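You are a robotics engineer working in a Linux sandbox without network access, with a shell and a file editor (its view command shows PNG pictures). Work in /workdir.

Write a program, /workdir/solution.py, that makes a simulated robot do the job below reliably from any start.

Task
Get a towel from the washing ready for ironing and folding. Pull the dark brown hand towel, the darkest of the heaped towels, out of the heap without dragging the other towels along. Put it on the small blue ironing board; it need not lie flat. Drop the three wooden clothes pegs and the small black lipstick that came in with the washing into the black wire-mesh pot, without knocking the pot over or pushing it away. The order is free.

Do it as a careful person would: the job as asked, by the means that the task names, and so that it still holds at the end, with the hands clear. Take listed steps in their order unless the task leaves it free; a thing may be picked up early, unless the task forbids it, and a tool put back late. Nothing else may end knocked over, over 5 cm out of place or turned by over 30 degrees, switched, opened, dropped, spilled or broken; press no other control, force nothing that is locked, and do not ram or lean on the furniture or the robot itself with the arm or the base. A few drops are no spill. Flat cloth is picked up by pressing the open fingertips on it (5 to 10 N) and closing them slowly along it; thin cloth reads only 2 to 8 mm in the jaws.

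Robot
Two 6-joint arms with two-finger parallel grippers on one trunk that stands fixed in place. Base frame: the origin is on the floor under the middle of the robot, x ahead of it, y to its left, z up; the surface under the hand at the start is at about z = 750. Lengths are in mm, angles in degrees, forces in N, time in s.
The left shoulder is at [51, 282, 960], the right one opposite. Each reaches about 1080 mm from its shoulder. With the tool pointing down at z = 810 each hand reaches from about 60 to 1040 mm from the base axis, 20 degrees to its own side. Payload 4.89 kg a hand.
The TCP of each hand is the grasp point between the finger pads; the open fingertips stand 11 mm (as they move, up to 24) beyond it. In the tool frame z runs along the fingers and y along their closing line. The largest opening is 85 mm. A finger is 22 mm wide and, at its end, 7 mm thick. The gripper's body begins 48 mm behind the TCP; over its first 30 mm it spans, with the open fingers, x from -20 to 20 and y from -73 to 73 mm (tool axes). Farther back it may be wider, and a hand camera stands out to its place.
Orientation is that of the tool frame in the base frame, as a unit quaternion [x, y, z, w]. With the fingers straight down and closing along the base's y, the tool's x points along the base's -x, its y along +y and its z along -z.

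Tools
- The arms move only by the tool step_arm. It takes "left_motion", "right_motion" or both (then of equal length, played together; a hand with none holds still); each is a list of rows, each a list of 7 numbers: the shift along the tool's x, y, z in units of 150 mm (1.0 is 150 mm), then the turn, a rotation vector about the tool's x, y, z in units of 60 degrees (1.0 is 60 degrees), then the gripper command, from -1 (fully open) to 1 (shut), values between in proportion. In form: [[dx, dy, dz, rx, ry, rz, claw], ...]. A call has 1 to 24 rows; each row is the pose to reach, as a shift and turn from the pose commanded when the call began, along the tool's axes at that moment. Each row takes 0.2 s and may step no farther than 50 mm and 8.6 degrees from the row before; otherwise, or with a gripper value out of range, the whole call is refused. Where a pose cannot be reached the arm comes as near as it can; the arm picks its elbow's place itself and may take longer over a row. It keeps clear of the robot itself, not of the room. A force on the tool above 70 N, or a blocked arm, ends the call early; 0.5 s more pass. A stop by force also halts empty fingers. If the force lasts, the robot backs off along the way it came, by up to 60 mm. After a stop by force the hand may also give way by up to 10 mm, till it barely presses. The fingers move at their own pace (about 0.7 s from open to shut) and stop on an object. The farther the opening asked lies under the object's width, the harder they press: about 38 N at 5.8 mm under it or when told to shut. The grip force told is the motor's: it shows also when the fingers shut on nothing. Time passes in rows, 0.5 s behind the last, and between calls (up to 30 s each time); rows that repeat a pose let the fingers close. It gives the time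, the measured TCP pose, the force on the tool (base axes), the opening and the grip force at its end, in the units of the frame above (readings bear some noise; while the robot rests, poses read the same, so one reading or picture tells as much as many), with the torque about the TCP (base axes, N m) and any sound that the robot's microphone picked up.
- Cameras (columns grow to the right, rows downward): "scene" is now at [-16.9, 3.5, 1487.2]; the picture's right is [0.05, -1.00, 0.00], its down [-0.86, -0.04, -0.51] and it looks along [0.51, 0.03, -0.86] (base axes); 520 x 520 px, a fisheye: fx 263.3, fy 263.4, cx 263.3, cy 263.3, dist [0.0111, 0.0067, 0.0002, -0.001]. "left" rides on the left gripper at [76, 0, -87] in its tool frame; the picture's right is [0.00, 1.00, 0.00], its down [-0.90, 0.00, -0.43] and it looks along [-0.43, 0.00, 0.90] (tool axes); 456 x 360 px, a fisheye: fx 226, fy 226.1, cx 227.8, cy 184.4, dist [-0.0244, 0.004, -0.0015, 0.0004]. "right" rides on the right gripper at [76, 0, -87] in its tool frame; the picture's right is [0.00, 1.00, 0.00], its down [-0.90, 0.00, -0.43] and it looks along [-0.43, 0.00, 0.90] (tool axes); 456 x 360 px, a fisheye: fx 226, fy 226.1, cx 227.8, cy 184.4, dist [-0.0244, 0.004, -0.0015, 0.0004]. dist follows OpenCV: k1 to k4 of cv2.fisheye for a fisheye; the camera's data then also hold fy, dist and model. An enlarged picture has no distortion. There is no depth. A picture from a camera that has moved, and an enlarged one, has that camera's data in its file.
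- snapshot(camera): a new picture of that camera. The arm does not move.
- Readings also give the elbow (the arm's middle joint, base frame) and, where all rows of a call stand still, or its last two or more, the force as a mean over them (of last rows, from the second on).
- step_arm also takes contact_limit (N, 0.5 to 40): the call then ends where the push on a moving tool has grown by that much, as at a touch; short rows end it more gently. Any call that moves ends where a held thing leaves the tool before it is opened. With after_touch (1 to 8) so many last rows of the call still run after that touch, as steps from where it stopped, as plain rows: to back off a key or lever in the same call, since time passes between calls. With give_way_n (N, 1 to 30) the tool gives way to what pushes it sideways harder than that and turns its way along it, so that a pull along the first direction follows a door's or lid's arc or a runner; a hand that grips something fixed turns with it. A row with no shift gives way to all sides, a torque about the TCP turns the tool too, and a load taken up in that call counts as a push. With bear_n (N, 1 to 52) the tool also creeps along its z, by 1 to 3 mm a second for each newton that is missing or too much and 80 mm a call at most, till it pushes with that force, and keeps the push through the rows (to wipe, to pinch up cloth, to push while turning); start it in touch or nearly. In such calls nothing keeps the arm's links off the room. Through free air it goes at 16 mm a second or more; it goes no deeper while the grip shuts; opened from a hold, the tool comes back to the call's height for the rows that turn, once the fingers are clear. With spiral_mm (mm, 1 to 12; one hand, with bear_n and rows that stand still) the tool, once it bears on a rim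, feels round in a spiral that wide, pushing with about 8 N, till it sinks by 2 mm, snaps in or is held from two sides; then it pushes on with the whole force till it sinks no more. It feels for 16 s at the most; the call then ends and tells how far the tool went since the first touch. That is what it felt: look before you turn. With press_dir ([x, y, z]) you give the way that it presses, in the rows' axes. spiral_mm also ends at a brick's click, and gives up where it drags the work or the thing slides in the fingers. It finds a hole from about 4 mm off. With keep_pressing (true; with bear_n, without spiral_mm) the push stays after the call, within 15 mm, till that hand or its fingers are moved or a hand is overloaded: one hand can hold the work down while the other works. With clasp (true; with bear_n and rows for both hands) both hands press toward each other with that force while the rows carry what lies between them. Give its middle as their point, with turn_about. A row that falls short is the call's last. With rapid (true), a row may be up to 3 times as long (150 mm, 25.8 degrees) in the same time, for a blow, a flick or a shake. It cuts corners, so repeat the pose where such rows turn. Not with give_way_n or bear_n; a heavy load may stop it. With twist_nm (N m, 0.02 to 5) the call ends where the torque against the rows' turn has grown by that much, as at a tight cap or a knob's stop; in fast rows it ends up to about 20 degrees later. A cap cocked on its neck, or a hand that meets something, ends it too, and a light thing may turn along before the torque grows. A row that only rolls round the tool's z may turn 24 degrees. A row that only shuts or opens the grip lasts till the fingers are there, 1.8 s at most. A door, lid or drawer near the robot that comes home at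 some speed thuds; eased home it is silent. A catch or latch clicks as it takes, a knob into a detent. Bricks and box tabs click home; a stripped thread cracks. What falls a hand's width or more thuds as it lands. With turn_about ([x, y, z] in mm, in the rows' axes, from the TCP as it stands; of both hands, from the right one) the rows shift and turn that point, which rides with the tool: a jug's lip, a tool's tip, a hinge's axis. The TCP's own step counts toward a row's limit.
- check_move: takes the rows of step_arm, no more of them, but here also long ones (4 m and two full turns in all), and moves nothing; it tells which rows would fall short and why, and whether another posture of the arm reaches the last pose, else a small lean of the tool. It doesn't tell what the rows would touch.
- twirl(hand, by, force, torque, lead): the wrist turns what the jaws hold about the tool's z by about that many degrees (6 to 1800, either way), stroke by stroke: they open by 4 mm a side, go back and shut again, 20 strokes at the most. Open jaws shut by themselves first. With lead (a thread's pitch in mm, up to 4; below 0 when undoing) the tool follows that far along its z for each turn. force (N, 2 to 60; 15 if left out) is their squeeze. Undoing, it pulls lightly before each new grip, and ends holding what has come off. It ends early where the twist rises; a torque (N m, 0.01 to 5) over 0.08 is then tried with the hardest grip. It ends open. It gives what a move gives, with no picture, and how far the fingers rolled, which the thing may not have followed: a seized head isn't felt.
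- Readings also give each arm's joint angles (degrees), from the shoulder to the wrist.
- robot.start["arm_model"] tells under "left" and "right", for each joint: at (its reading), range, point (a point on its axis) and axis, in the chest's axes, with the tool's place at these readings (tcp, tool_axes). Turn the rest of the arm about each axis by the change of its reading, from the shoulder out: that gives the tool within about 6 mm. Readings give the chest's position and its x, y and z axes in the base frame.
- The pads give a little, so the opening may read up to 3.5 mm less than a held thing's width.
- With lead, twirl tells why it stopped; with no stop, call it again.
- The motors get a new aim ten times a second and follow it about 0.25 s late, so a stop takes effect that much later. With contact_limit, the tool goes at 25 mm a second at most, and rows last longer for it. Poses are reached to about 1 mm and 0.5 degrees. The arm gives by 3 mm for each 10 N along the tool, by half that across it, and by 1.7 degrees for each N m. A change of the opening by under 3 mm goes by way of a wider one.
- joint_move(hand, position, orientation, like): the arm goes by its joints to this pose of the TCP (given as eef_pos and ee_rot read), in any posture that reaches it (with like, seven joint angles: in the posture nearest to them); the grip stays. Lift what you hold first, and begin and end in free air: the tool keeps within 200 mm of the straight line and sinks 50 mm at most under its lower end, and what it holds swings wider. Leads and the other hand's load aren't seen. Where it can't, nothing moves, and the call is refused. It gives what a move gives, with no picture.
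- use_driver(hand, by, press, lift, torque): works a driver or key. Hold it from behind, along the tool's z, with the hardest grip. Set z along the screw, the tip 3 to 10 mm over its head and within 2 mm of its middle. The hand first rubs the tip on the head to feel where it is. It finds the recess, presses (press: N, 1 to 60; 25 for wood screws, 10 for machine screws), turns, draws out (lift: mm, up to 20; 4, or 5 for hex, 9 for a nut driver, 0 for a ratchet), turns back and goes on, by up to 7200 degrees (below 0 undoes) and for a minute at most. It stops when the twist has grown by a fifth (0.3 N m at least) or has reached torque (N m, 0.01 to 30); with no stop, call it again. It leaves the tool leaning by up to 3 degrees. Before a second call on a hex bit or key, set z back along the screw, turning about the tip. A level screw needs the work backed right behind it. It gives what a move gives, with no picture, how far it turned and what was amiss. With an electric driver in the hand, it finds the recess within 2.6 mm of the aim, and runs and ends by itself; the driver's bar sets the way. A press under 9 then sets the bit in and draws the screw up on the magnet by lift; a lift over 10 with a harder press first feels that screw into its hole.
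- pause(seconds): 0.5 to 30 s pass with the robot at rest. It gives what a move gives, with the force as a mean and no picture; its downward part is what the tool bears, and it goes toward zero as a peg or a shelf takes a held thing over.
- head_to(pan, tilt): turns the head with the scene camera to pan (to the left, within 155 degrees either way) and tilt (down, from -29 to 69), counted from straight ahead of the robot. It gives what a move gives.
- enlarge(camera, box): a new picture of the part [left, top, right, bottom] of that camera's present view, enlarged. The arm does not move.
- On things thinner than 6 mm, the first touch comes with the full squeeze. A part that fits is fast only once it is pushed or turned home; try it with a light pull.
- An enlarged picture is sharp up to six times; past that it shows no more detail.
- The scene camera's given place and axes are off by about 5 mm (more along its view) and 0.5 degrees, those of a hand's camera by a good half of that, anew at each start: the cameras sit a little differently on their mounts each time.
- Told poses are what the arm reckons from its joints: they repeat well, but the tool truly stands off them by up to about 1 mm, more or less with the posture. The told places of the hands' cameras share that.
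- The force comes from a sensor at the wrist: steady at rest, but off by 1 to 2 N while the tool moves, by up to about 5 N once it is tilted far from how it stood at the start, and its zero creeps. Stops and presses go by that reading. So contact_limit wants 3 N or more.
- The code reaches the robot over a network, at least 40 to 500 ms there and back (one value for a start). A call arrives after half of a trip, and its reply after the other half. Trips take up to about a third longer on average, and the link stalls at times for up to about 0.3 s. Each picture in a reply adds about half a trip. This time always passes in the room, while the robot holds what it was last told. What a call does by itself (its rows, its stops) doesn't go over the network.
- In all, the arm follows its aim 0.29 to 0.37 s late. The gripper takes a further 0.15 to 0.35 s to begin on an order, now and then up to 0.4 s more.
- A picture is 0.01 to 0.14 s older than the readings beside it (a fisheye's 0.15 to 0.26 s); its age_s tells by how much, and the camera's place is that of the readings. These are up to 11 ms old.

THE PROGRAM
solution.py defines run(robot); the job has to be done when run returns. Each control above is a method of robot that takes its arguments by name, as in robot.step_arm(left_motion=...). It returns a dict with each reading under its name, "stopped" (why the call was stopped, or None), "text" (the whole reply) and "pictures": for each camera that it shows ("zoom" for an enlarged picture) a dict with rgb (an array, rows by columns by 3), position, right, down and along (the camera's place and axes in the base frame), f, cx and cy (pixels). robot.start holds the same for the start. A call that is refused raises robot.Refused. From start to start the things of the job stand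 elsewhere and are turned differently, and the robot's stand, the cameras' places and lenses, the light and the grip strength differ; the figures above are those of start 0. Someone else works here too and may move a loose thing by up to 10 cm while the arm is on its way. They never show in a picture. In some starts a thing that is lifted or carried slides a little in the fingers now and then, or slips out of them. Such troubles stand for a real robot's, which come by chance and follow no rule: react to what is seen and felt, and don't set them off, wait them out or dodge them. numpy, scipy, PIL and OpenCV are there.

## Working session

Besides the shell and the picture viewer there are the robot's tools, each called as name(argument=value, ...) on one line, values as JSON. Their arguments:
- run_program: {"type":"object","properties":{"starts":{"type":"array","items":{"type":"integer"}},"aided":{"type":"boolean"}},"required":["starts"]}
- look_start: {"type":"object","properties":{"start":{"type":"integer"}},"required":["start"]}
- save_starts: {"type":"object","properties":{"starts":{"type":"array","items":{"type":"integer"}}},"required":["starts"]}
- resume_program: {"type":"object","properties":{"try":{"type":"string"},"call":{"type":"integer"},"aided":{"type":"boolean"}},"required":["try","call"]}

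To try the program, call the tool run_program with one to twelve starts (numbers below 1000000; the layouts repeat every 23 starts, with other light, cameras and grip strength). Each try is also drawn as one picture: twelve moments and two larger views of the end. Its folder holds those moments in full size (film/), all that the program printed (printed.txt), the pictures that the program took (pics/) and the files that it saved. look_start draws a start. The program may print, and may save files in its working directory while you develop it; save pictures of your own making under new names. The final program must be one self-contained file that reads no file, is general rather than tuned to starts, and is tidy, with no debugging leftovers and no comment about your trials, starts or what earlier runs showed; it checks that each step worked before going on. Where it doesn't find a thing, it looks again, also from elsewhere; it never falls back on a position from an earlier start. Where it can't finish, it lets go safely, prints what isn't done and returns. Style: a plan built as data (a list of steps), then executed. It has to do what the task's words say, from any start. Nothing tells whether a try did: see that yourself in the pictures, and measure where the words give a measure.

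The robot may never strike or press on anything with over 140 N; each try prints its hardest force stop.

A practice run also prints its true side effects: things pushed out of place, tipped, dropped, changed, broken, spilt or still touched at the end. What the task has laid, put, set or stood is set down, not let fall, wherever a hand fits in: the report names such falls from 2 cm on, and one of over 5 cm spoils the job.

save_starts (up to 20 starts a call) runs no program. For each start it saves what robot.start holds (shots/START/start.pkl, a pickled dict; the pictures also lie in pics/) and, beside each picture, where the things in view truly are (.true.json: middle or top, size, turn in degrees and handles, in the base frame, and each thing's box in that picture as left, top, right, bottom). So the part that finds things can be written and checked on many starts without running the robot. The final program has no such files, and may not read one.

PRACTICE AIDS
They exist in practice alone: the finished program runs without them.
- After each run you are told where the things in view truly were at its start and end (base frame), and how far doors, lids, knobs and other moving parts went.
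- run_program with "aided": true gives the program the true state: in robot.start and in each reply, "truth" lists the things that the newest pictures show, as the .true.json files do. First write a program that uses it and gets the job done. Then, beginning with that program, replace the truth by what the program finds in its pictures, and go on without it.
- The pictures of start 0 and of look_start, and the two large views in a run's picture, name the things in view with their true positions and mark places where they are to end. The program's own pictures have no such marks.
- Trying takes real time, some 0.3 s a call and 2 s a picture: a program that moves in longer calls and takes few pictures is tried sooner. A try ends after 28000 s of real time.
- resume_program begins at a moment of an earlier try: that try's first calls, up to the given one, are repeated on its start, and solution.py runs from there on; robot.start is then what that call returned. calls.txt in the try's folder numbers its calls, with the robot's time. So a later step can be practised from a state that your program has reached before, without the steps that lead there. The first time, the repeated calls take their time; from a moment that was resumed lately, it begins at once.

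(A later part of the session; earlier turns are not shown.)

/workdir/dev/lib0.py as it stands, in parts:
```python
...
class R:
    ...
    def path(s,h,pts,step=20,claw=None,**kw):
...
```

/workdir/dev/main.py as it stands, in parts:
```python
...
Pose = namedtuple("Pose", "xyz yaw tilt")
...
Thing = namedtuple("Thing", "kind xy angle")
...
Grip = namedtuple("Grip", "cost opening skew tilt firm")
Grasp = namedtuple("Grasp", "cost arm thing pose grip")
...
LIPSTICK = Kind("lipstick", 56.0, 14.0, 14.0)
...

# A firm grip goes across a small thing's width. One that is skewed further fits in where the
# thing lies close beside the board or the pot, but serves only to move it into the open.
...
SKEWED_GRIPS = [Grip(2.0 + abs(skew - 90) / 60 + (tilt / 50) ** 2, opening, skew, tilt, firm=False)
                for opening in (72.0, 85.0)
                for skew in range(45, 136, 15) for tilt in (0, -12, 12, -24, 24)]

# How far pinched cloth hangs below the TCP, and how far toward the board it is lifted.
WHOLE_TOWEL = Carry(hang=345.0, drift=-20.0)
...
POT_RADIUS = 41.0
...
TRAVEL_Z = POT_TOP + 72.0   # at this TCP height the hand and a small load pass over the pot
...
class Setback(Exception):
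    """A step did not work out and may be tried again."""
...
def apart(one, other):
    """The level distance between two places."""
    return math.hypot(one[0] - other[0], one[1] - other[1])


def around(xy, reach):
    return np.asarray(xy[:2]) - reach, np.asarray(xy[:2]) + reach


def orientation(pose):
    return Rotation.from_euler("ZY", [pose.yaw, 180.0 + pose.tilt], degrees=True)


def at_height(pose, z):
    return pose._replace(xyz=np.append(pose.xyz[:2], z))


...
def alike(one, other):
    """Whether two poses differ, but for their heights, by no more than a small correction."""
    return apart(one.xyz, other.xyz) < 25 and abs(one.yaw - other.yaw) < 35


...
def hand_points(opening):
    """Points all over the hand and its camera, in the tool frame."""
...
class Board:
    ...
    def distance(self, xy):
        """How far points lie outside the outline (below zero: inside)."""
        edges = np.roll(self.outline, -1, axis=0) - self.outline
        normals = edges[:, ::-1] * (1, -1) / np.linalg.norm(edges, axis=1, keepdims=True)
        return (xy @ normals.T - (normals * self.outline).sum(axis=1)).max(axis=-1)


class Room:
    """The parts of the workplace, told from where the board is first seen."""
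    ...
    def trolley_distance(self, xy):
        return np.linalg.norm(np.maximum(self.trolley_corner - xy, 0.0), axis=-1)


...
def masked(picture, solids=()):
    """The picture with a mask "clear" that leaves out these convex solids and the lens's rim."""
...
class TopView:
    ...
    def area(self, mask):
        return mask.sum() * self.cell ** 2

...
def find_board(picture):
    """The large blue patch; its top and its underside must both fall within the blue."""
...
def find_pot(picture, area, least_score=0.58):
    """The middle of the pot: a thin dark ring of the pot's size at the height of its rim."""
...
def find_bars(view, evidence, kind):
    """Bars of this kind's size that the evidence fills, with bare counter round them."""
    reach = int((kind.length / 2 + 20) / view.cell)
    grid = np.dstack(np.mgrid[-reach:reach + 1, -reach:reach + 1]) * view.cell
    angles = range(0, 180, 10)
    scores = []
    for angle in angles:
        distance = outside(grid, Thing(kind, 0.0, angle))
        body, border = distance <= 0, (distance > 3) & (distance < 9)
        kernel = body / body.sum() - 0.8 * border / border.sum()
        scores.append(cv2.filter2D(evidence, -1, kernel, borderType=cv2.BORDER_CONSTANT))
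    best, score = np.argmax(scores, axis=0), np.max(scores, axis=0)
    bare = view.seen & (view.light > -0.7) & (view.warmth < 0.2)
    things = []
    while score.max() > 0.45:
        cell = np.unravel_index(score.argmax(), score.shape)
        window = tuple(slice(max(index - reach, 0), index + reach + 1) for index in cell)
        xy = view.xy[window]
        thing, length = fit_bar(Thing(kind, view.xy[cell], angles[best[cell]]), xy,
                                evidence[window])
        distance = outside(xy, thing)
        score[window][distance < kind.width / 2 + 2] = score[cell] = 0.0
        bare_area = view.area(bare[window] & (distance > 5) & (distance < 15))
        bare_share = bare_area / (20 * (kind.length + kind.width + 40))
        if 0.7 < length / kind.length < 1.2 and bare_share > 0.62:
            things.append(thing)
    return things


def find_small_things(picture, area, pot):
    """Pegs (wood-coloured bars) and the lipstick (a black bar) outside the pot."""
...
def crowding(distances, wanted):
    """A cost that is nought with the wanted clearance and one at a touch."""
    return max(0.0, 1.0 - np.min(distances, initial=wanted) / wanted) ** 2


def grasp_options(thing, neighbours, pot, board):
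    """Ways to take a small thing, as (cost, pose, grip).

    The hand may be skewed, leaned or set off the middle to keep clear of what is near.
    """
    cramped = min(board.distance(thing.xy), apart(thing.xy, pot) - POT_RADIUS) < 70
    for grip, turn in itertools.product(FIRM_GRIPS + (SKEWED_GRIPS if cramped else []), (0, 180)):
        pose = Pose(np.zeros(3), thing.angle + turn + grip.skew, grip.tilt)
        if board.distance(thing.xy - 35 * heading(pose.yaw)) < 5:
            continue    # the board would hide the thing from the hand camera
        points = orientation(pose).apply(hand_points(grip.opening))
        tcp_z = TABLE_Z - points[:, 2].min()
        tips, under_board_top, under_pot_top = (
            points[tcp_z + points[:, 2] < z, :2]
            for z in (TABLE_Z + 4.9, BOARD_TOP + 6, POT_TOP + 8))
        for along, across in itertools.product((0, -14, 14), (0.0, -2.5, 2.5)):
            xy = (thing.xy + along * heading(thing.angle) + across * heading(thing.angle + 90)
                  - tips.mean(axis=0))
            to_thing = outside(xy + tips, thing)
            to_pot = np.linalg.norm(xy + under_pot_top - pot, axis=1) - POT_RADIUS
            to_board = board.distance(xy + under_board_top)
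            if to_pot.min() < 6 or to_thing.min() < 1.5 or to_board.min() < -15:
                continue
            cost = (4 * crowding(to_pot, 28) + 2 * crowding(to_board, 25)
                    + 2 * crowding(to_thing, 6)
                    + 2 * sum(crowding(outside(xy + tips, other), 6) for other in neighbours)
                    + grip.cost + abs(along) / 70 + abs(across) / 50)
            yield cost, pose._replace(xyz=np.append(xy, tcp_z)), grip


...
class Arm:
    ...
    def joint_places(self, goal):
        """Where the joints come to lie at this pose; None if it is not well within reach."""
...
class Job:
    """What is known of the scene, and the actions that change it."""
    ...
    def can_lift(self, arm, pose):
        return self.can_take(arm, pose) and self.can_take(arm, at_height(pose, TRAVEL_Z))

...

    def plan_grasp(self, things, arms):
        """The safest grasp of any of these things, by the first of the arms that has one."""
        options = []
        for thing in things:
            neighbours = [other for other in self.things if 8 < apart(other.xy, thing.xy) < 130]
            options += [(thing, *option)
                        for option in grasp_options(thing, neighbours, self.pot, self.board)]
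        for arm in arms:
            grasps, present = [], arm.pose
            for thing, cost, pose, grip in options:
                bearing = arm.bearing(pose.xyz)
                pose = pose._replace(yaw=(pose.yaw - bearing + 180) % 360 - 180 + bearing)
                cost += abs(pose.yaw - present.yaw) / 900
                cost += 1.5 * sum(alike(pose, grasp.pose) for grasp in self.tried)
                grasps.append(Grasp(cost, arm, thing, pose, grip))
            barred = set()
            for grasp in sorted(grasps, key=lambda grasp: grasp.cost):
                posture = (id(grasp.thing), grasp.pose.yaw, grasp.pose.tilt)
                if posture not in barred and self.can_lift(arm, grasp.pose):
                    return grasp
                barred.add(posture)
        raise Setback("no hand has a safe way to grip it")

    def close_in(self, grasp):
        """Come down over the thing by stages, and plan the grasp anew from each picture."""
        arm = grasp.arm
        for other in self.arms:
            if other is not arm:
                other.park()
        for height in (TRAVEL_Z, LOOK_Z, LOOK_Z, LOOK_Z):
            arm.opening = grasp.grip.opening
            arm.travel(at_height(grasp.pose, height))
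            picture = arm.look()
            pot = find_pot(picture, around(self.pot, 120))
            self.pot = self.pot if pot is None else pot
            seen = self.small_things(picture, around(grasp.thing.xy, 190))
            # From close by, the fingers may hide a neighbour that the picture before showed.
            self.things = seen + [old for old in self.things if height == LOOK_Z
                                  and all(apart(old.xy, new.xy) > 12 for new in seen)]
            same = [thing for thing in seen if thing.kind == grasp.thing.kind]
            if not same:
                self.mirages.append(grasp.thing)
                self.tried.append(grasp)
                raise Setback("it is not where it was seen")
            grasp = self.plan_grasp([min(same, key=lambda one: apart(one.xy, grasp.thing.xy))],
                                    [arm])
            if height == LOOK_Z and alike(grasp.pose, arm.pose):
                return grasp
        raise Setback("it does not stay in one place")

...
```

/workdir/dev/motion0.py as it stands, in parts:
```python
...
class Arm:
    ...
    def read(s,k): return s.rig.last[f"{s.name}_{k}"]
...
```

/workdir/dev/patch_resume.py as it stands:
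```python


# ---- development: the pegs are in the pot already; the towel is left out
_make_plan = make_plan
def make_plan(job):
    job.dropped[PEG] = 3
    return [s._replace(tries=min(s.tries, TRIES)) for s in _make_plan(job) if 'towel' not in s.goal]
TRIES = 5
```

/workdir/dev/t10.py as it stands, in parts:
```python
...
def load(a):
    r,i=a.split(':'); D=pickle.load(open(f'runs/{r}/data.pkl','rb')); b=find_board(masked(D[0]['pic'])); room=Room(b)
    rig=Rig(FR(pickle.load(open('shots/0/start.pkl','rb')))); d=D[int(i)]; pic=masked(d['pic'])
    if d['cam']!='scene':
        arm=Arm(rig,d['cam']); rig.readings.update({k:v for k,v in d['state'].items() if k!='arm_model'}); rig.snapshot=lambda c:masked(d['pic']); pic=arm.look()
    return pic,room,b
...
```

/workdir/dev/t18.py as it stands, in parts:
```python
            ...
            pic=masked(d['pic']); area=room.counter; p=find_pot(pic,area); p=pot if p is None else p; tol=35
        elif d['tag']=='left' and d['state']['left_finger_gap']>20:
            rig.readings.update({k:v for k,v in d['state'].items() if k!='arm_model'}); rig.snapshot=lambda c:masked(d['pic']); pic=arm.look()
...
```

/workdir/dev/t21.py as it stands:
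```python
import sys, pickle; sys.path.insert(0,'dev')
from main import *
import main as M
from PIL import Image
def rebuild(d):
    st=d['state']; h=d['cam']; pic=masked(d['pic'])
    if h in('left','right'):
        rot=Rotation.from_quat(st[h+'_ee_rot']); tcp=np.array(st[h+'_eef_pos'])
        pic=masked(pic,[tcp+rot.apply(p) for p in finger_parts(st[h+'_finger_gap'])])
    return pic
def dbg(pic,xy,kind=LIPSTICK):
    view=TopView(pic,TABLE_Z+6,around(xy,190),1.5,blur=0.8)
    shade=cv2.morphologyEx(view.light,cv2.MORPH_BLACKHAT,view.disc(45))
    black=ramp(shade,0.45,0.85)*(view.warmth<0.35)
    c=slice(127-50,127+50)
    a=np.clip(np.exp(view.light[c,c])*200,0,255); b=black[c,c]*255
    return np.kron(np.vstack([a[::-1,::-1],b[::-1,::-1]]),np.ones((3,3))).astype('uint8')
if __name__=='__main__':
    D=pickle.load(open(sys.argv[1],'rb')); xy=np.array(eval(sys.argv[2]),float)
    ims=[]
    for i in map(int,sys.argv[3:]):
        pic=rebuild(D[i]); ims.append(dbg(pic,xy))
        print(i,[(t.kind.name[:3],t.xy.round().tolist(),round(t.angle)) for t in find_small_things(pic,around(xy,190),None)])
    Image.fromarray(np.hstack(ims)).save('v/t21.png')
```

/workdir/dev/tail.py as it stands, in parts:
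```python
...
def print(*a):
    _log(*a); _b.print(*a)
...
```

View /workdir/v/t21.png

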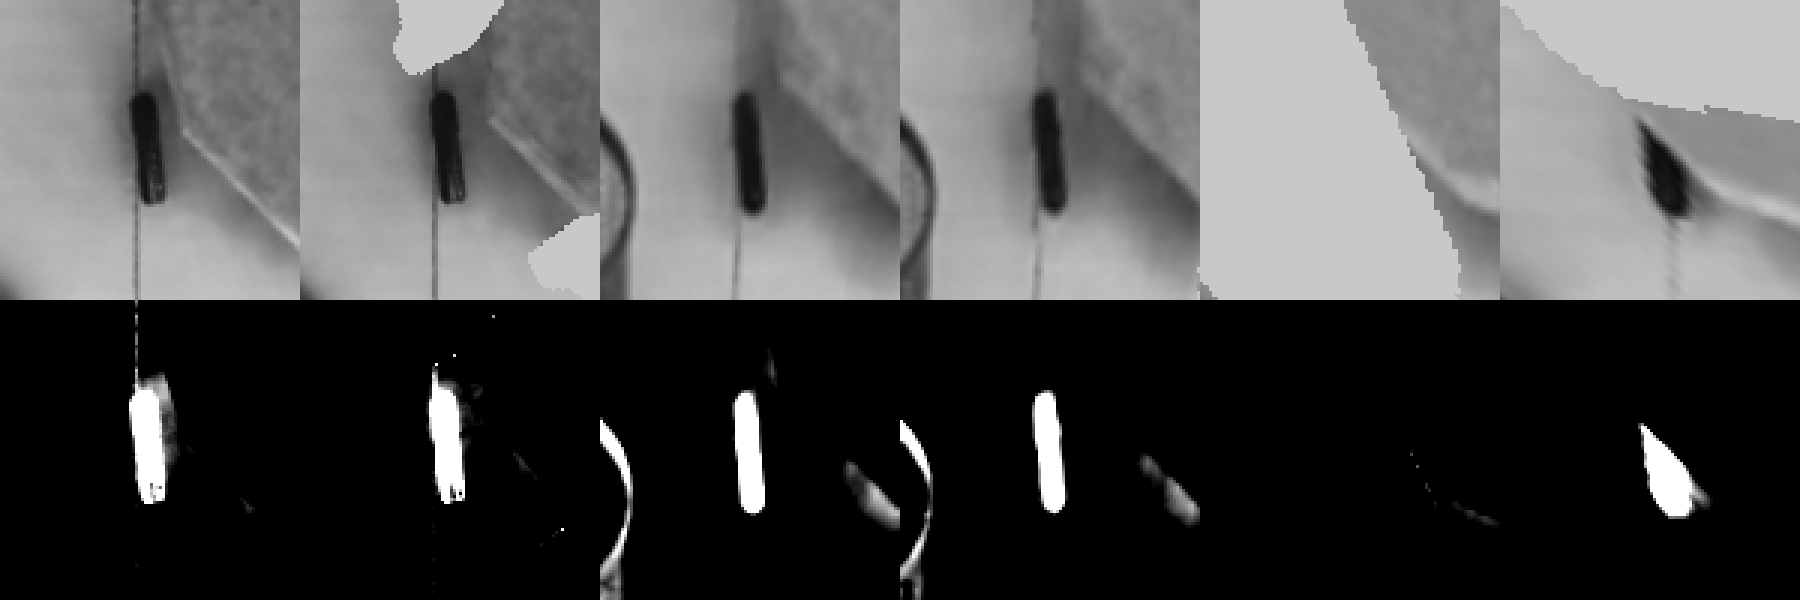

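```bash
cd /workdir && cat > dev/t22.py <<'E'
import sys, pickle, glob, inspect; sys.path.insert(0,'dev')
from t21 import *
from multiprocessing import Pool
src=inspect.getsource(M.find_bars)
src=src.replace("        if 0.7 < length","        REC.append((thing,length,[view.area((view.seen&(view.light>t)&(view.warmth<0.2))[window]&(distance>5)&(distance<15))/(20*(kind.length+kind.width+40)) for t in (-0.7,-0.9,-1.1,-1.3)]))\n        if 0.7 < length")
M.REC=[]; exec(src,M.__dict__)
def one(f):
    D=pickle.load(open(f,'rb')); out=[]
    board=None; pot=None
    for i,d in enumerate(D):
        pic=rebuild(d)
        if d['tag']=='scene' and board is None:
            board=find_board(pic); room=Room(board)
        if d['tag']=='sceneZ':
            p=find_pot(pic,room.counter); pot=pot if p is None else p
        if d['tag'] in('sceneZ','left'):
            if d['tag']=='left':
                if d['state']['left_finger_gap']<20: continue
                p=find_pot(pic,around(pot,60)); pot=pot if p is None else p
            M.REC.clear(); M.find_small_things(pic,room.counter,pot)
            for t,l,sh in M.REC:
                if room.trolley_distance(t.xy)>50 and board.distance(t.xy)>-10 and t.xy[0]>room.front_x+18 and 0.7<l/t.kind.length<1.3 and sh[-1]>0.45 and (sh[0]<=0.62 or l/t.kind.length>=1.2 or board.distance(t.xy)<5):
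                    out.append(f"{f[5:17]} {i} {d['tag']} {t.kind.name[:3]} {t.xy.round()} len {l/t.kind.length:.2f} bare {np.round(sh,2)} db {board.distance(t.xy):.0f} dp {apart(t.xy,pot):.0f}")
    return out
fs=sorted(glob.glob('runs/01[02378]_*/data.pkl'))
with Pool(8) as P: R=[x for r in P.map(one,fs) for x in r]
print(len(fs),len(R)); print('\n'.join(R[-70:]))
E
nproc; time python3 dev/t22.py
```

```text
2
30 111
012_start108 7 sceneZ lip [ 804. -389.] len 1.27 bare [0.   0.   0.47 0.61] db 158 dp 807
012_start108 24 left lip [522. 346.] len 0.97 bare [0.59 0.59 0.59 0.59] db 263 dp 55
012_start108 34 sceneZ lip [ 837. -394.] len 0.70 bare [0.28 0.43 0.59 0.66] db 165 dp 826
012_start110 3 left clo [586. 203.] len 0.77 bare [0.6 0.6 0.6 0.6] db 92 dp 261
012_start110 9 left lip [526. 406.] len 0.89 bare [0.57 0.6  0.62 0.65] db 219 dp 158
012_start110 25 sceneZ lip [ 802. -300.] len 1.27 bare [0.   0.14 0.44 0.47] db 164 dp 760
012_start110 30 sceneZ lip [ 838. -302.] len 0.87 bare [0.41 0.6  0.66 0.67] db 166 dp 769
012_start111 26 sceneZ lip [ 776. -338.] len 1.26 bare [0.   0.   0.37 0.66] db 158 dp 841
012_start111 27 left lip [259. 302.] len 0.72 bare [0.33 0.46 0.63 0.7 ] db 424 dp 161
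012_start111 31 sceneZ lip [ 784. -338.] len 0.73 bare [0.32 0.4  0.59 0.7 ] db 159 dp 845
012_start113 2 left lip [ 816. -363.] len 0.96 bare [0.01 0.07 0.3  0.55] db 130 dp 814
012_start113 25 sceneZ lip [ 770. -384.] len 0.95 bare [0.35 0.41 0.48 0.64] db 150 dp 815
012_start114 3 left clo [525. 171.] len 0.93 bare [0.61 0.61 0.61 0.61] db 191 dp 166
012_start114 7 sceneZ lip [ 757. -329.] len 0.95 bare [0.46 0.54 0.63 0.73] db 139 dp 714
012_start114 20 sceneZ lip [ 755. -336.] len 1.02 bare [0.38 0.44 0.53 0.65] db 145 dp 719
012_start114 22 left clo [318.  81.] len 0.92 bare [0.54 0.55 0.56 0.56] db 395 dp 244
012_start114 26 sceneZ lip [ 756. -332.] len 1.06 bare [0.42 0.51 0.58 0.7 ] db 142 dp 717
012_start114 31 sceneZ lip [ 871. -351.] len 0.82 bare [0.29 0.46 0.62 0.69] db 166 dp 792
012_start92/ 1 sceneZ lip [ 709. -392.] len 0.98 bare [0.37 0.42 0.53 0.64] db 152 dp 664
012_start93/ 20 left clo [314. 383.] len 1.27 bare [0.44 0.45 0.46 0.46] db 466 dp 226
012_start93/ 26 left lip [323. 123.] len 1.24 bare [0.46 0.46 0.46 0.46] db 378 dp 288
012_start95/ 14 left lip [ 847. -312.] len 0.95 bare [0.25 0.29 0.54 0.65] db 135 dp 778
012_start95/ 14 left lip [ 887. -320.] len 1.29 bare [0.19 0.28 0.57 0.6 ] db 143 dp 797
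012_start95/ 19 sceneZ lip [ 816. -329.] len 0.92 bare [0.36 0.42 0.52 0.64] db 152 dp 787
012_start96/ 3 left lip [580. 345.] len 1.24 bare [0.94 0.96 0.97 0.97] db 166 dp 156
012_start99/ 2 left clo [ 313. -150.] len 1.27 bare [0.41 0.41 0.44 0.46] db 386 dp 645
012_start99/ 8 left lip [305. 168.] len 0.98 bare [0.24 0.25 0.37 0.52] db 393 dp 432
012_start99/ 12 left lip [ 848. -321.] len 1.19 bare [0.08 0.24 0.57 0.66] db 139 dp 720
012_start99/ 12 left lip [306. 167.] len 1.02 bare [0.23 0.27 0.39 0.53] db 392 dp 432
012_start99/ 18 left lip [678. 166.] len 1.09 bare [0.61 0.61 0.61 0.61] db 28 dp 215
012_start99/ 24 left lip [ 813. -313.] len 1.22 bare [0.04 0.13 0.43 0.66] db 131 dp 703
013_start120 7 left lip [269. -22.] len 1.12 bare [0.62 0.63 0.63 0.63] db 387 dp 515
013_start120 13 left clo [272. 134.] len 1.29 bare [0.44 0.45 0.45 0.46] db 388 dp 378
013_start120 18 left lip [ 270. -252.] len 0.86 bare [0.42 0.43 0.56 0.62] db 398 dp 729
013_start120 24 left clo [270. 419.] len 1.29 bare [0.43 0.45 0.45 0.46] db 465 dp 218
013_start122 11 sceneZ lip [ 768. -341.] len 0.95 bare [0.36 0.42 0.56 0.66] db 151 dp 728
013_start122 18 left lip [683. 164.] len 1.11 bare [0.55 0.59 0.59 0.59] db 50 dp 222
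013_start122 19 left lip [679. 167.] len 0.96 bare [0.47 0.47 0.47 0.47] db 55 dp 220
013_start126 18 left lip [ 890. -264.] len 1.07 bare [0.43 0.49 0.65 0.69] db 122 dp 810
013_start126 18 left lip [ 803. -284.] len 0.98 bare [0.3  0.32 0.39 0.56] db 142 dp 793
013_start126 30 left lip [ 987. -298.] len 1.30 bare [0.4  0.46 0.47 0.48] db 156 dp 888
013_start128 6 left lip [ 837. -368.] len 1.29 bare [0.44 0.51 0.55 0.57] db 133 dp 682
013_start129 6 left lip [368. -27.] len 0.99 bare [0.35 0.46 0.52 0.53] db 378 dp 416
013_start129 7 left lip [ 372. -192.] len 1.19 bare [0.38 0.4  0.46 0.48] db 372 dp 560
013_start129 34 sceneZ lip [ 900. -289.] len 0.94 bare [0.24 0.42 0.56 0.69] db 163 dp 684
013_start131 6 left clo [527.  51.] len 0.88 bare [0.56 0.56 0.56 0.56] db 185 dp 306
013_start131 7 left lip [672. 302.] len 1.24 bare [0.93 0.97 0.98 0.99] db 128 dp 207
013_start131 12 left lip [ 773. -360.] len 0.80 bare [0.55 0.57 0.6  0.66] db 125 dp 773
013_start135 29 sceneZ lip [ 875. -297.] len 1.25 bare [0.   0.   0.43 0.58] db 160 dp 644
013_start137 5 sceneZ lip [ 836. -349.] len 1.17 bare [0.   0.07 0.43 0.46] db 161 dp 768
013_start137 21 left lip [ 787. -310.] len 0.94 bare [0.19 0.28 0.42 0.65] db 122 dp 708
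017_start217 10 left lip [757. 305.] len 1.02 bare [0.57 0.88 0.98 1.  ] db 15 dp 147
017_start217 11 left lip [759. 306.] len 1.05 bare [0.62 0.81 0.99 1.  ] db 15 dp 148
017_start217 15 left lip [ 886. -345.] len 1.16 bare [0.46 0.47 0.48 0.48] db 163 dp 788
017_start217 16 left lip [851. 293.] len 1.22 bare [0.48 0.56 0.57 0.57] db -4 dp 232
017_start217 24 left lip [757. 305.] len 1.01 bare [0.57 0.86 0.97 1.  ] db 15 dp 147
017_start217 25 left lip [761. 306.] len 1.13 bare [0.51 0.74 0.92 0.92] db 15 dp 149
017_start217 28 left lip [758. 306.] len 1.12 bare [0.52 0.67 0.83 0.99] db 16 dp 151
018_start217 7 left lip [761. 306.] len 1.11 bare [0.53 0.71 0.91 0.91] db 15 dp 148
018_start217 12 left lip [851. 293.] len 1.23 bare [0.46 0.55 0.56 0.56] db -4 dp 232
018_start217 16 left lip [760. 306.] len 1.12 bare [0.6  0.87 0.98 1.  ] db 15 dp 148
018_start217 17 left lip [759. 306.] len 1.05 bare [0.62 0.84 1.   1.  ] db 16 dp 147
018_start217 20 left lip [754. 305.] len 1.03 bare [0.59 0.77 1.   1.  ] db 18 dp 150
018_start217 23 left lip [758. 305.] len 1.05 bare [0.6  0.9  0.99 1.  ] db 15 dp 149
018_start217 24 left lip [844. 289.] len 1.16 bare [0.42 0.55 0.6  0.6 ] db -9 dp 228
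018_start217 27 left lip [753. 306.] len 1.03 bare [0.61 0.78 1.   1.  ] db 19 dp 150
018_start217 29 left lip [ 737. -312.] len 0.94 bare [0.35 0.5  0.67 0.72] db 130 dp 717
018_start217 30 left lip [758. 305.] len 1.04 bare [0.61 0.91 1.   1.  ] db 15 dp 149
018_start217 31 left lip [759. 306.] len 1.06 bare [0.55 0.76 0.94 0.94] db 16 dp 149
018_start217 34 left lip [754. 306.] len 0.97 bare [0.54 0.68 0.89 1.  ] db 18 dp 147
real	2m45.215s
user	5m8.948s
sys	0m12.521s
```

```bash
cd /workdir && python3 - <<'E'
s=open('dev/main.py').read()
def rep(a,b):
    global s
    assert s.count(a)==1,(s.count(a),a)
    s=s.replace(a,b)
rep('''    bare = view.seen & (view.light > -0.7) & (view.warmth < 0.2)
''','''    plain = view.seen & (view.warmth < 0.2)
''')
rep('''        bare_area = view.area(bare[window] & (distance > 5) & (distance < 15))
        bare_share = bare_area / (20 * (kind.length + kind.width + 40))
        if 0.7 < length / kind.length < 1.2 and bare_share > 0.62:
''','''        surround = view.light[window][plain[window] & (distance > 5) & (distance < 15)]
        lit, shaded = (view.area(surround > light) / (20 * (kind.length + kind.width + 40))
                       for light in (-0.7, -1.1))
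        if 0.7 < length / kind.length < 1.2 and (lit > 0.62 or shaded > 0.76):
''')
rep('''that the evidence fills, with bare counter round them."""''','''that the evidence fills, with lit or shaded counter round them."""''')
a=s.index('    def plan_grasp(');b=s.index('    def close_in(')
s=s[:a]+'''    def plan_grasp(self, things, arms):
        """The safest grasp of any of these things; the left arm is preferred, as the nearer."""
        options = []
        for thing in things:
            neighbours = [other for other in self.things if 8 < apart(other.xy, thing.xy) < 130]
            options += [(thing, *option)
                        for option in grasp_options(thing, neighbours, self.pot, self.board)]
        grasps = []
        for arm in arms:
            present = arm.pose
            for thing, cost, pose, grip in options:
                bearing = arm.bearing(pose.xyz)
                pose = pose._replace(yaw=(pose.yaw - bearing + 180) % 360 - 180 + bearing)
                cost += abs(pose.yaw - present.yaw) / 900 + (arm is self.right)
                cost += 1.5 * sum(alike(pose, grasp.pose) for grasp in self.tried)
                grasps.append(Grasp(cost, arm, thing, pose, grip))
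        barred = set()
        for grasp in sorted(grasps, key=lambda grasp: grasp.cost):
            posture = (grasp.arm, id(grasp.thing), grasp.pose.yaw, grasp.pose.tilt)
            if posture not in barred and self.can_lift(grasp.arm, grasp.pose):
                return grasp
            barred.add(posture)
        raise Setback("no hand has a safe way to grip it")

'''+s[b:]
open('dev/main.py','w').write(s)
E
awk 'length>100{print FILENAME": "FNR}' dev/main.py; python3 dev/t20.py | sed 's/np.float64//g' | cut -d'|' -f1,3 | sed -n '1,3p;16,21p'
cat dev/main.py dev/tail.py dev/patch_resume.py > solution.py
```

```text
LIP (755, 305) 7 d=15 | 5.24 l [755.6 305.4 763. ] yaw -68 tilt 12 op 85.0 skew 105 way [548. 214.] (0.17s)
LIP (500, 100) 7 d=170 | 0.01 l [500.  100.  773.1] yaw 7 tilt 0 op 36.0 skew 0 (0.08s)
PEG (620, -20) 90 d=48 | 1.39 l [620.  -20.  774.1] yaw 90 tilt 0 op 25.0 skew 0 (0.19s)
LIP ((597.0), (406.0)) 270 d=193 | 3.99 l [593.1 406.  768.8] yaw 0 tilt -24 op 72.0 skew 90 way [501. 258.] (0.17s)
LIP ((580.0), (406.0)) 270 d=205 | 2.33 l [578.1 406.  764.5] yaw -0 tilt -24 op 85.0 skew 90 way [501. 258.] (0.19s)
LIP ((622.0), (364.0)) 330 d=146 | 4.18 l [620.1 360.7 768.8] yaw 60 tilt -24 op 72.0 skew 90 way [501. 258.] (0.17s)
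LIP ((613.0), (349.0)) 330 d=143 | 2.41 l [612.  347.3 764.5] yaw 60 tilt -24 op 85.0 skew 90 way [501. 258.] (0.18s)
LIP ((670.0), (364.0)) 390 d=110 | 7.51 l [659.  355.4 764.5] yaw 105 tilt -24 op 85.0 skew 75 way [548. 214.] (0.18s)
LIP ((679.0), (349.0)) 390 d=94 | 2.46 l [680.9 345.7 768.8] yaw -60 tilt 24 op 72.0 skew 90 way [548. 214.] (0.19s)
```

resume_program(try="runs/015_start217", call=90)

```text
start 217: the program ran to its end; ended at 346 s after 106 calls; force stops 0; side effects: none; picture: runs/019_start217/film.png
truly, at the start (base frame, mm): dark brown hand towel middle [838.0, -451.0, 763.0], its own corners [[921.0, -584.0, 753.0], [636.0, -484.0, 754.0], [686.0, -534.0, 754.0], [899.0, -609.0, 759.0]], 27% lying open; table ironing board top [820.0, 10.0, 800.0], turned -90.0 degrees; clothes peg middle [418.0, 59.0, 755.0], turned 108.0 degrees; pen pot middle [646.0, 406.0, 799.0], turned 41.0 degrees; clothes peg middle [554.0, 68.0, 755.0], turned 38.0 degrees; clothes peg middle [567.0, -28.0, 755.0], turned 0.0 degrees; black lipstick middle [605.0, 261.0, 757.0], turned -106.0 degrees; cream trolley middle [838.0, 625.0, 1132.0], turned -90.0 degrees; slate grey hand towel middle [716.0, -523.0, 816.0], its own corners [[870.0, -479.0, 837.0], [518.0, -496.0, 735.0], [559.0, -637.0, 819.0], [889.0, -665.0, 753.0]], 26% lying open; trolley castor middle [657.0, 533.0, 778.0], turned to 0.0 degrees (shut 0.0, open 360.0); trolley wheel middle [652.0, 533.0, 765.0], turned to 0.0 degrees (shut 0.0, open 360.0); clothes peg jaw middle [554.0, 58.0, 755.0], turned to -0.0 degrees (shut 0.0, open 17.0); table ironing board middle [820.0, 60.0, 775.0], turned -90.0 degrees; dark mauve bath towel middle [743.0, -594.0, 792.0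], its own corners [[925.0, -470.0, 778.0], [585.0, -736.0, 753.0], [528.0, -659.0, 808.0], [856.0, -391.0, 849.0]], 11% lying open; clothes peg jaw middle [561.0, -35.0, 755.0], turned to -0.0 degrees (shut 0.0, open 17.0)
truly, at the end (base frame, mm): dark brown hand towel middle [838.0, -451.0, 763.0], its own corners [[921.0, -584.0, 753.0], [636.0, -484.0, 754.0], [686.0, -534.0, 754.0], [899.0, -609.0, 759.0]], 27% lying open; table ironing board top [820.0, 10.0, 800.0], turned -90.0 degrees; clothes peg middle [642.0, 404.0, 791.0], turned 100.0 degrees; pen pot middle [646.0, 406.0, 799.0], turned 41.0 degrees; clothes peg middle [640.0, 407.0, 780.0], turned -99.0 degrees; clothes peg middle [649.0, 406.0, 774.0], turned -91.0 degrees; black lipstick middle [755.0, 305.0, 757.0], turned 7.0 degrees; clear box lid middle [403.0, -788.0, 833.0], turned to -0.0 degrees (shut 0.0, open 100.0); black brush case middle [408.0, -710.0, 788.0], turned -90.0 degrees; grey make-up box middle [408.0, -774.0, 786.0], turned -90.0 degrees; clothes peg jaw middle [650.0, 400.0, 788.0], turned to -0.0 degrees (shut 0.0, open 17.0); clothes peg jaw middle [637.0, 415.0, 777.0], turned to -0.0 degrees (shut 0.0, open 17.0); slate grey hand towel middle [716.0, -523.0, 816.0], its own corners [[870.0, -479.0, 837.0], [518.0, -496.0, 735.0], [559.0, -637.0, 819.0], [889.0, -665.0, 753.0]], 26% lying open; clear storage box middle [405.0, -788.0, 790.0], turned -90.0 degrees; clothes peg jaw middle [650.0, 413.0, 768.0], turned to -0.0 degrees (shut 0.0, open 17.0)
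truly, parts that move: trolley castor turns from 0 (shut) to 360 (open) degrees: 0 at the start, 0 to 0 on the way, 0 at the end; trolley wheel turns from 0 (shut) to 360 (open) degrees: 0 at the start, 0 to 0 on the way, 0 at the end; clothes peg jaw turns from 0 (shut) to 17 (open) degrees: -0 at the start, -0 to -0 on the way, -0 at the end; clothes peg jaw turns from 0 (shut) to 17 (open) degrees: -0 at the start, -0 to -0 on the way, -0 at the end; clear box lid turns from 0 (shut) to 100 (open) degrees: -0 at the start, -0 to -0 on the way, -0 at the end; clothes peg jaw turns from 0 (shut) to 17 (open) degrees: -0 at the start, -0 to -0 on the way, -0 at the end; clothes peg jaw turns from 0 (shut) to 17 (open) degrees: -0 at the start, -0 to -0 on the way, -0 at the end; trolley castor turns from 0 (shut) to 360 (open) degrees: 0 at the start, 0 to 0 on the way, 0 at the end
Setback in the step to drop lipstick 1 of 1 into the pot: the fingers did not come down on the counter beside it.
Setback in the step to drop lipstick 1 of 1 into the pot: the fingers did not come down on the counter beside it.
Setback in the step to drop lipstick 1 of 1 into the pot: the fingers did not come down on the counter beside it.
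Setback in the step to drop lipstick 1 of 1 into the pot: the fingers did not come down on the counter beside it.
Setback in the step to drop lipstick 1 of 1 into the pot: the fingers did not come down on the counter beside it.
Setback in the step to make sure that nothing lies behind the pot: the fingers did not come down on the counter beside it.
Setback in the step to make sure that nothing lies behind the pot: the fingers did not come down on the counter beside it.
Setback in the step to make sure that nothing lies behind the pot: the fingers did not come down on the counter beside it.
Setback in the step to make sure that nothing lies behind the pot: the fingers did not come down on the counter beside it.
Not done: drop lipstick 1 of 1 into the pot; make sure that nothing lies behind the pot.
calls 106 sim 344.8 real 327
```

```bash
cd /workdir && cp dev/main_014.py solution.py && grep -v "find_towels\|find_board\|find_pot\|scene" runs/019_start217/log.txt | cut -c1-130 | sed -E 's/ t [0-9.]+//; s/ J \[[^]]*\]//' | sed -n 5,60p
```

```text
    find_small_things [('lip', [753.0, 298.0], 8), ('lip', [659.0, 530.0], 43)]
    plan_grasp (5.5, 'left', [753.3, 298.2, 763.0], -67, 12, 85.0, 105)
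#10 l 6s [753.7, 298.4, 920.3] F [-0.7, 0.2, 0.4] gap 85.2 
#11 pic6 left 
    find_small_things [('lip', [758.0, 305.0], 3)]
    plan_grasp (4.81, 'left', [746.0, 303.7, 767.6], -57, 12, 72.0, 120)
#12 l 4s [746.0, 303.4, 835.4] F [-0.9, 0.0, 0.5] gap 72.0 
#13 pic7 left 
    find_small_things [('lip', [758.0, 306.0], 6)]
    plan_grasp (4.4, 'left', [758.7, 305.9, 763.0], -69, 12, 85.0, 105)
    open_place [545.0, 209.0]
#14 l 2s [759.3, 306.2, 835.3] F [-1.2, -0.5, 0.3] gap 85.2 
#15 l 4s [758.3, 305.3, 780.4] F [-0.7, -0.1, 0.5] gap 85.2 
#16 l 2s [758.2, 305.7, 777.2] F [-0.5, -0.1, 0.5] gap 85.2 stopped in row 4 (left hand): 
Setback in the step to drop lipstick 1 of 1 into the pot: the fingers did not come down on the counter beside it.
#17 l 5s [482.4, 360.6, 1182.6] F [-0.1, -0.2, -0.6] gap 85.2 
    find_small_things [('lip', [753.0, 298.0], 7), ('lip', [657.0, 532.0], 48)]
    plan_grasp (5.24, 'left', [734.0, 297.0, 776.5], -8, -24, 25.0, -15)
#20 l 6s [733.5, 297.2, 918.6] F [0.9, -0.1, -0.8] gap 25.6 
#21 pic10 left 
    find_small_things [('lip', [758.0, 304.0], 4)]
    plan_grasp (4.68, 'left', [739.8, 303.6, 776.5], -11, -24, 25.0, -15)
#22 l 3s [739.8, 303.6, 835.4] F [1.6, 0.1, -0.6] gap 25.6 
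#23 pic11 left 
    find_small_things [('lip', [757.0, 305.0], 5)]
    plan_grasp (4.81, 'left', [738.8, 304.2, 776.5], -10, -24, 25.0, -15)
#24 l 3s [738.7, 304.5, 834.3] F [1.4, -0.2, -0.7] gap 25.6 
#25 l 2s [738.6, 304.6, 819.4] F [0.6, 0.4, 0.5] gap 25.6 stopped in row 5 (left hand): t
Setback in the step to drop lipstick 1 of 1 into the pot: the fingers did not come down on the counter beside it.
#26 l 5s [480.9, 359.9, 1181.2] F [0.3, 0.0, -0.5] gap 25.6 
    find_small_things [('lip', [753.0, 299.0], 7), ('lip', [658.0, 530.0], 43)]
    plan_grasp (6.18, 'left', [734.3, 297.9, 776.5], -8, -24, 25.0, -15)
#29 l 7s [733.4, 298.6, 918.8] F [1.0, 0.2, -0.8] gap 25.6 
#30 pic14 left 
    find_small_things [('lip', [758.0, 303.0], 5)]
    plan_grasp (6.18, 'left', [739.5, 302.8, 776.5], -10, -24, 25.0, -15)
#31 l 3s [740.4, 302.2, 835.2] F [1.0, 0.0, -0.9] gap 25.6 
#32 pic15 left 
    find_small_things [('lip', [757.0, 304.0], 5)]
    plan_grasp (6.06, 'left', [738.6, 303.9, 776.5], -10, -24, 25.0, -15)
#33 l 1s [737.8, 304.3, 834.9] F [1.3, -0.2, -0.6] gap 25.6 
#34 l 2s [738.1, 304.2, 819.4] F [0.9, 0.3, 0.5] gap 25.6 stopped in row 6 (left hand): t
Setback in the step to drop lipstick 1 of 1 into the pot: the fingers did not come down on the counter beside it.
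#35 l 6s [480.8, 357.4, 1180.5] F [-0.3, -0.6, -0.3] gap 25.6 
    find_small_things [('lip', [753.0, 299.0], 7), ('lip', [657.0, 532.0], 48)]
    plan_grasp (6.87, 'left', [740.7, 296.9, 767.6], -53, 12, 72.0, 120)
#38 l 4s [741.6, 296.0, 920.7] F [-0.9, -0.1, 0.5] gap 72.0 
#39 pic18 left 
    find_small_things [('lip', [757.0, 304.0], 4)]
    plan_grasp (6.3, 'left', [744.7, 302.9, 767.6], -56, 12, 72.0, 120)
#40 l 2s [745.1, 303.1, 835.3] F [-0.4, -0.2, 0.6] gap 72.0 
#41 pic19 left 
    find_small_things [('lip', [757.0, 305.0], 6)]
    plan_grasp (5.88, 'left', [757.8, 305.8, 763.0], -69, 12, 85.0, 105)
    open_place [545.0, 209.0]
#42 l 2s [757.5, 305.9, 834.5] F [-0.7, 0.0, 0.2] gap 84.8 
```

```bash
cd /workdir && cat > dev/t23.py <<'E'
import sys, pickle; sys.path.insert(0,'dev')
from main import *
D=pickle.load(open('runs/016_start217/data.pkl','rb'))
class R: start=D[0]['state']
j=Job(R); j.board=find_board(masked(D[4]['pic'])); j.room=Room(j.board); j.pot=np.array([646.,406.])
print(j.room.trolley_corner)
th=Thing(LIPSTICK,np.array([756,305.]),6)
seen=set()
for c,p,g in sorted(grasp_options(th,[],j.pot,j.board),key=lambda o:o[0]):
    k=(round(p.yaw),p.tilt)
    if k in seen or len(seen)>14: continue
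    seen.add(k); r=[]
    for arm in j.arms:
        b=arm.bearing(p.xyz); q=p._replace(yaw=(p.yaw-b+180)%360-180+b)
        for z in (q,at_height(q,TRAVEL_Z)):
            J=arm.joint_places(z); r.append(None if J is None else round(j.room.trolley_distance(J[:,:2]).min()))
    print(round(c,2),p.xyz.round(),k,g.opening,r, round(j.room.trolley_distance((p.xyz+orientation(p).apply(hand_points(85.)))[:,:2]).min()))
print(j.left.joint_places(Pose(np.array([756,305,765.]),-68,0)).round())
print(j.right.model['range'])
E
python3 dev/t23.py; cat shots/*/pics/*scene.true.json 2>/dev/null | python3 -c "
import sys,re
t=sys.stdin.read()
m=re.findall(r'\{[^{}]*\"cream trolley\"[^{}]*\}',t)
print(re.sub(r'\s+',' ',m[0]) if m else None)"
```

```text
[642.5 492.5]
4.45 [755. 311. 768.] (276, -12) 72.0 [17, 17, None, None] 60
4.91 [756. 307. 761.] (291, 0) 85.0 [61, 61, None, None] 86
4.98 [769. 309. 763.] (291, -12) 85.0 [21, 21, None, None] 64
5.14 [737. 304. 776.] (-9, -24) 25.0 [114, 114, None, None] 111
5.17 [744. 303. 768.] (306, 12) 72.0 [100, 100, None, None] 111
5.22 [737. 307. 775.] (-9, -12) 36.0 [81, 81, None, None] 111
5.29 [756. 307. 765.] (276, -24) 85.0 [18, 18, None, None] 48
5.32 [757. 305. 763.] (291, 12) 85.0 [103, 103, None, None] 104
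6.05 [756. 307. 766.] (276, 0) 72.0 [61, 61, None, None] 85
6.21 [770. 303. 765.] (291, -24) 85.0 [26, 26, None, None] 54
7.19 [756. 305. 761.] (306, 0) 85.0 [63, 63, None, None] 95
7.35 [756. 311. 768.] (261, -12) 72.0 [16, 16, None, None] 60
7.38 [744. 304. 768.] (321, 12) 72.0 [91, 91, None, None] 121
7.58 [737. 303. 776.] (6, -24) 25.0 [121, 121, None, None] 117
7.64 [741. 306. 765.] (306, 24) 85.0 [131, 131, None, None] 124
[[  60.  420.  960.]
 [  64.  282.  960.]
 [  64.  282.  960.]
 [ 357.  421. 1264.]
 [ 653.  429. 1007.]
 [ 656.  302. 1007.]
 [ 756.  305.  907.]]
[[-170.  170.]
 [ -95.  112.]
 [   0.    0.]
 [   2.  164.]
 [ -66.  273.]
 [-170.  170.]
 [-175.  175.]]
{"name": "cream trolley", "centre": [838.0, 575.0, 1132.0], "size": [235.0, 376.0, 684.0], "yaw": -90.0, "tilt": 0, "foot_top_z": [790.0, 1474.0], "box": [-15, -7, 201, 223]}
```

```bash
cd /workdir && python3 - <<'E'
s=open('dev/main.py').read()
def rep(a,b):
    global s
    assert s.count(a)==1,(s.count(a),a)
    s=s.replace(a,b)
a=s.index('# A firm grip goes');b=s.index('# How far pinched cloth')
s=s[:a]+'''# A firm grip goes across a small thing's width, near its middle. A makeshift one, by its tip or
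# lengthwise, fits in close beside the board or the pot, but serves only to move it into the open.
FIRM_GRIPS = [Grip((skew / 32) ** 2 + (tilt / 28) ** 2 + abs(opening - 36) / 200,
                   opening, skew, tilt, firm=True)
              for opening in (36.0, 25.0, 46.0)
              for skew in (0, -15, 15, -30, 30) for tilt in (0, -12, -24)]
MAKESHIFT_GRIPS = [Grip(2.0 + abs(skew) / 60 + (tilt / 50) ** 2,
                        opening, square + skew, tilt, firm=False)
                   for opening, square in ((25.0, 0), (36.0, 0), (72.0, 90), (85.0, 90))
                   for skew in (0, -15, 15, -30, 30) for tilt in (0, -12, 12, -24, 24)]

'''+s[b:]
rep('''    cramped = min(board.distance(thing.xy), apart(thing.xy, pot) - POT_RADIUS) < 70
    for grip, turn in itertools.product(FIRM_GRIPS + (SKEWED_GRIPS if cramped else []), (0, 180)):
''','''    cramped = min(board.distance(thing.xy), apart(thing.xy, pot) - POT_RADIUS) < 70
    grips = FIRM_GRIPS + MAKESHIFT_GRIPS if cramped else FIRM_GRIPS
    for grip, turn in itertools.product(grips, (0, 180)):
''')
rep('''        for along, across in itertools.product((0, -14, 14), (0.0, -2.5, 2.5)):
''','''        off = 14 if grip.firm or abs(grip.skew) > 45 else thing.kind.length / 2 - 1
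        for along, across in itertools.product((0, -off, off), (0.0, -2.5, 2.5)):
''')
rep('''                    + 2 * crowding(to_thing, 6)
''','''                    + 2 * (to_board.min() < 0) + 2 * crowding(to_thing, 6)
''')
open('dev/main.py','w').write(s)
E
awk 'length>100{print FILENAME": "FNR}' dev/main.py; python3 dev/t23.py | head -8; python3 dev/t20.py | sed 's/np.float64//g' | cut -d'|' -f1,3 | sed -n '1,21p'
cat dev/main.py dev/tail.py dev/patch_resume.py > solution.py
```

```text
[642.5 492.5]
4.91 [756. 307. 761.] (291, 0) 85.0 [61, 61, None, None] 86
4.98 [769. 309. 763.] (291, -12) 85.0 [21, 21, None, None] 64
5.3 [743. 304. 763.] (306, 12) 85.0 [99, 99, None, None] 110
5.44 [724. 305. 776.] (-9, -12) 25.0 [91, 91, None, None] 112
6.21 [770. 303. 765.] (291, -24) 85.0 [26, 26, None, None] 54
6.45 [755. 311. 768.] (276, -12) 72.0 [17, 17, None, None] 60
7.1 [724. 303. 776.] (-9, -24) 25.0 [126, 126, None, None] 113
LIP (755, 305) 7 d=15 | 5.38 l [742.2 303.9 763. ] yaw -53 tilt 12 op 85.0 skew 120 way [548. 214.] (0.18s)
LIP (500, 100) 7 d=170 | 0.01 l [500.  100.  773.1] yaw 7 tilt 0 op 36.0 skew 0 (0.09s)
PEG (620, -20) 90 d=48 | 1.39 l [620.  -20.  774.1] yaw 90 tilt 0 op 25.0 skew 0 (0.24s)
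LIP (662, 0) 90 d=7 | 6.63 l [656.2   0.  767.6] yaw -0 tilt -12 op 72.0 skew 90 way [548.  -6.] (0.13s)
LIP (662, 0) 70 d=7 | 7.54 l [656.4   1.1 767.6] yaw -5 tilt -12 op 72.0 skew 105 way [548.  -6.] (0.12s)
LIP (662, 0) 45 d=7 | 4.03 l [636.5 -18.6 774.9] yaw 15 tilt -12 op 36.0 skew -30 way [548.  -6.] (0.13s)
LIP (662, 0) 20 d=7 | 1.88 l [643.2  -2.9 774.9] yaw 5 tilt -12 op 36.0 skew -15 (0.12s)
LIP (650, 0) 90 d=19 | 2.93 l [644.2   0.  767.6] yaw -0 tilt -12 op 72.0 skew 90 way [548.  -6.] (0.16s)
LIP (650, 0) 70 d=19 | 3.58 l [644.4   1.1 767.6] yaw -5 tilt -12 op 72.0 skew 105 way [548.  -6.] (0.16s)
LIP (650, 0) 45 d=19 | 2.19 l [633.7  -9.4 774.9] yaw 15 tilt -12 op 36.0 skew -30 (0.14s)
LIP (650, 0) 20 d=19 | 0.82 l [632.1  -5.2 774.9] yaw 5 tilt -12 op 36.0 skew -15 (0.14s)
LIP (635, 0) 90 d=34 | 2.10 l [631.7   0.  767.6] yaw 0 tilt -12 op 72.0 skew 90 way [548.  -6.] (0.21s)
LIP (635, 0) 70 d=34 | 2.43 l [629.4   1.1 767.6] yaw -5 tilt -12 op 72.0 skew 105 way [548.  -6.] (0.20s)
LIP (635, 0) 45 d=34 | 0.93 l [619.2 -10.5 774.9] yaw 30 tilt -12 op 36.0 skew -15 (0.20s)
LIP (635, 0) 20 d=34 | 0.41 l [617.3  -6.4 774.9] yaw 20 tilt -12 op 36.0 skew 0 (0.20s)
LIP ((597.0), (406.0)) 270 d=193 | 3.99 l [593.1 406.  768.8] yaw 0 tilt -24 op 72.0 skew 90 way [501. 258.] (0.23s)
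LIP ((580.0), (406.0)) 270 d=205 | 2.33 l [578.1 406.  764.5] yaw -0 tilt -24 op 85.0 skew 90 way [501. 258.] (0.24s)
LIP ((622.0), (364.0)) 330 d=146 | 4.18 l [620.1 360.7 768.8] yaw 60 tilt -24 op 72.0 skew 90 way [501. 258.] (0.20s)
LIP ((613.0), (349.0)) 330 d=143 | 2.41 l [612.  347.3 764.5] yaw 60 tilt -24 op 85.0 skew 90 way [501. 258.] (0.22s)
LIP ((670.0), (364.0)) 390 d=110 | 7.51 l [659.  355.4 764.5] yaw 105 tilt -24 op 85.0 skew 75 way [548. 214.] (0.21s)
LIP ((679.0), (349.0)) 390 d=94 | 2.46 l [680.9 345.7 768.8] yaw -60 tilt 24 op 72.0 skew 90 way [548. 214.] (0.21s)
```

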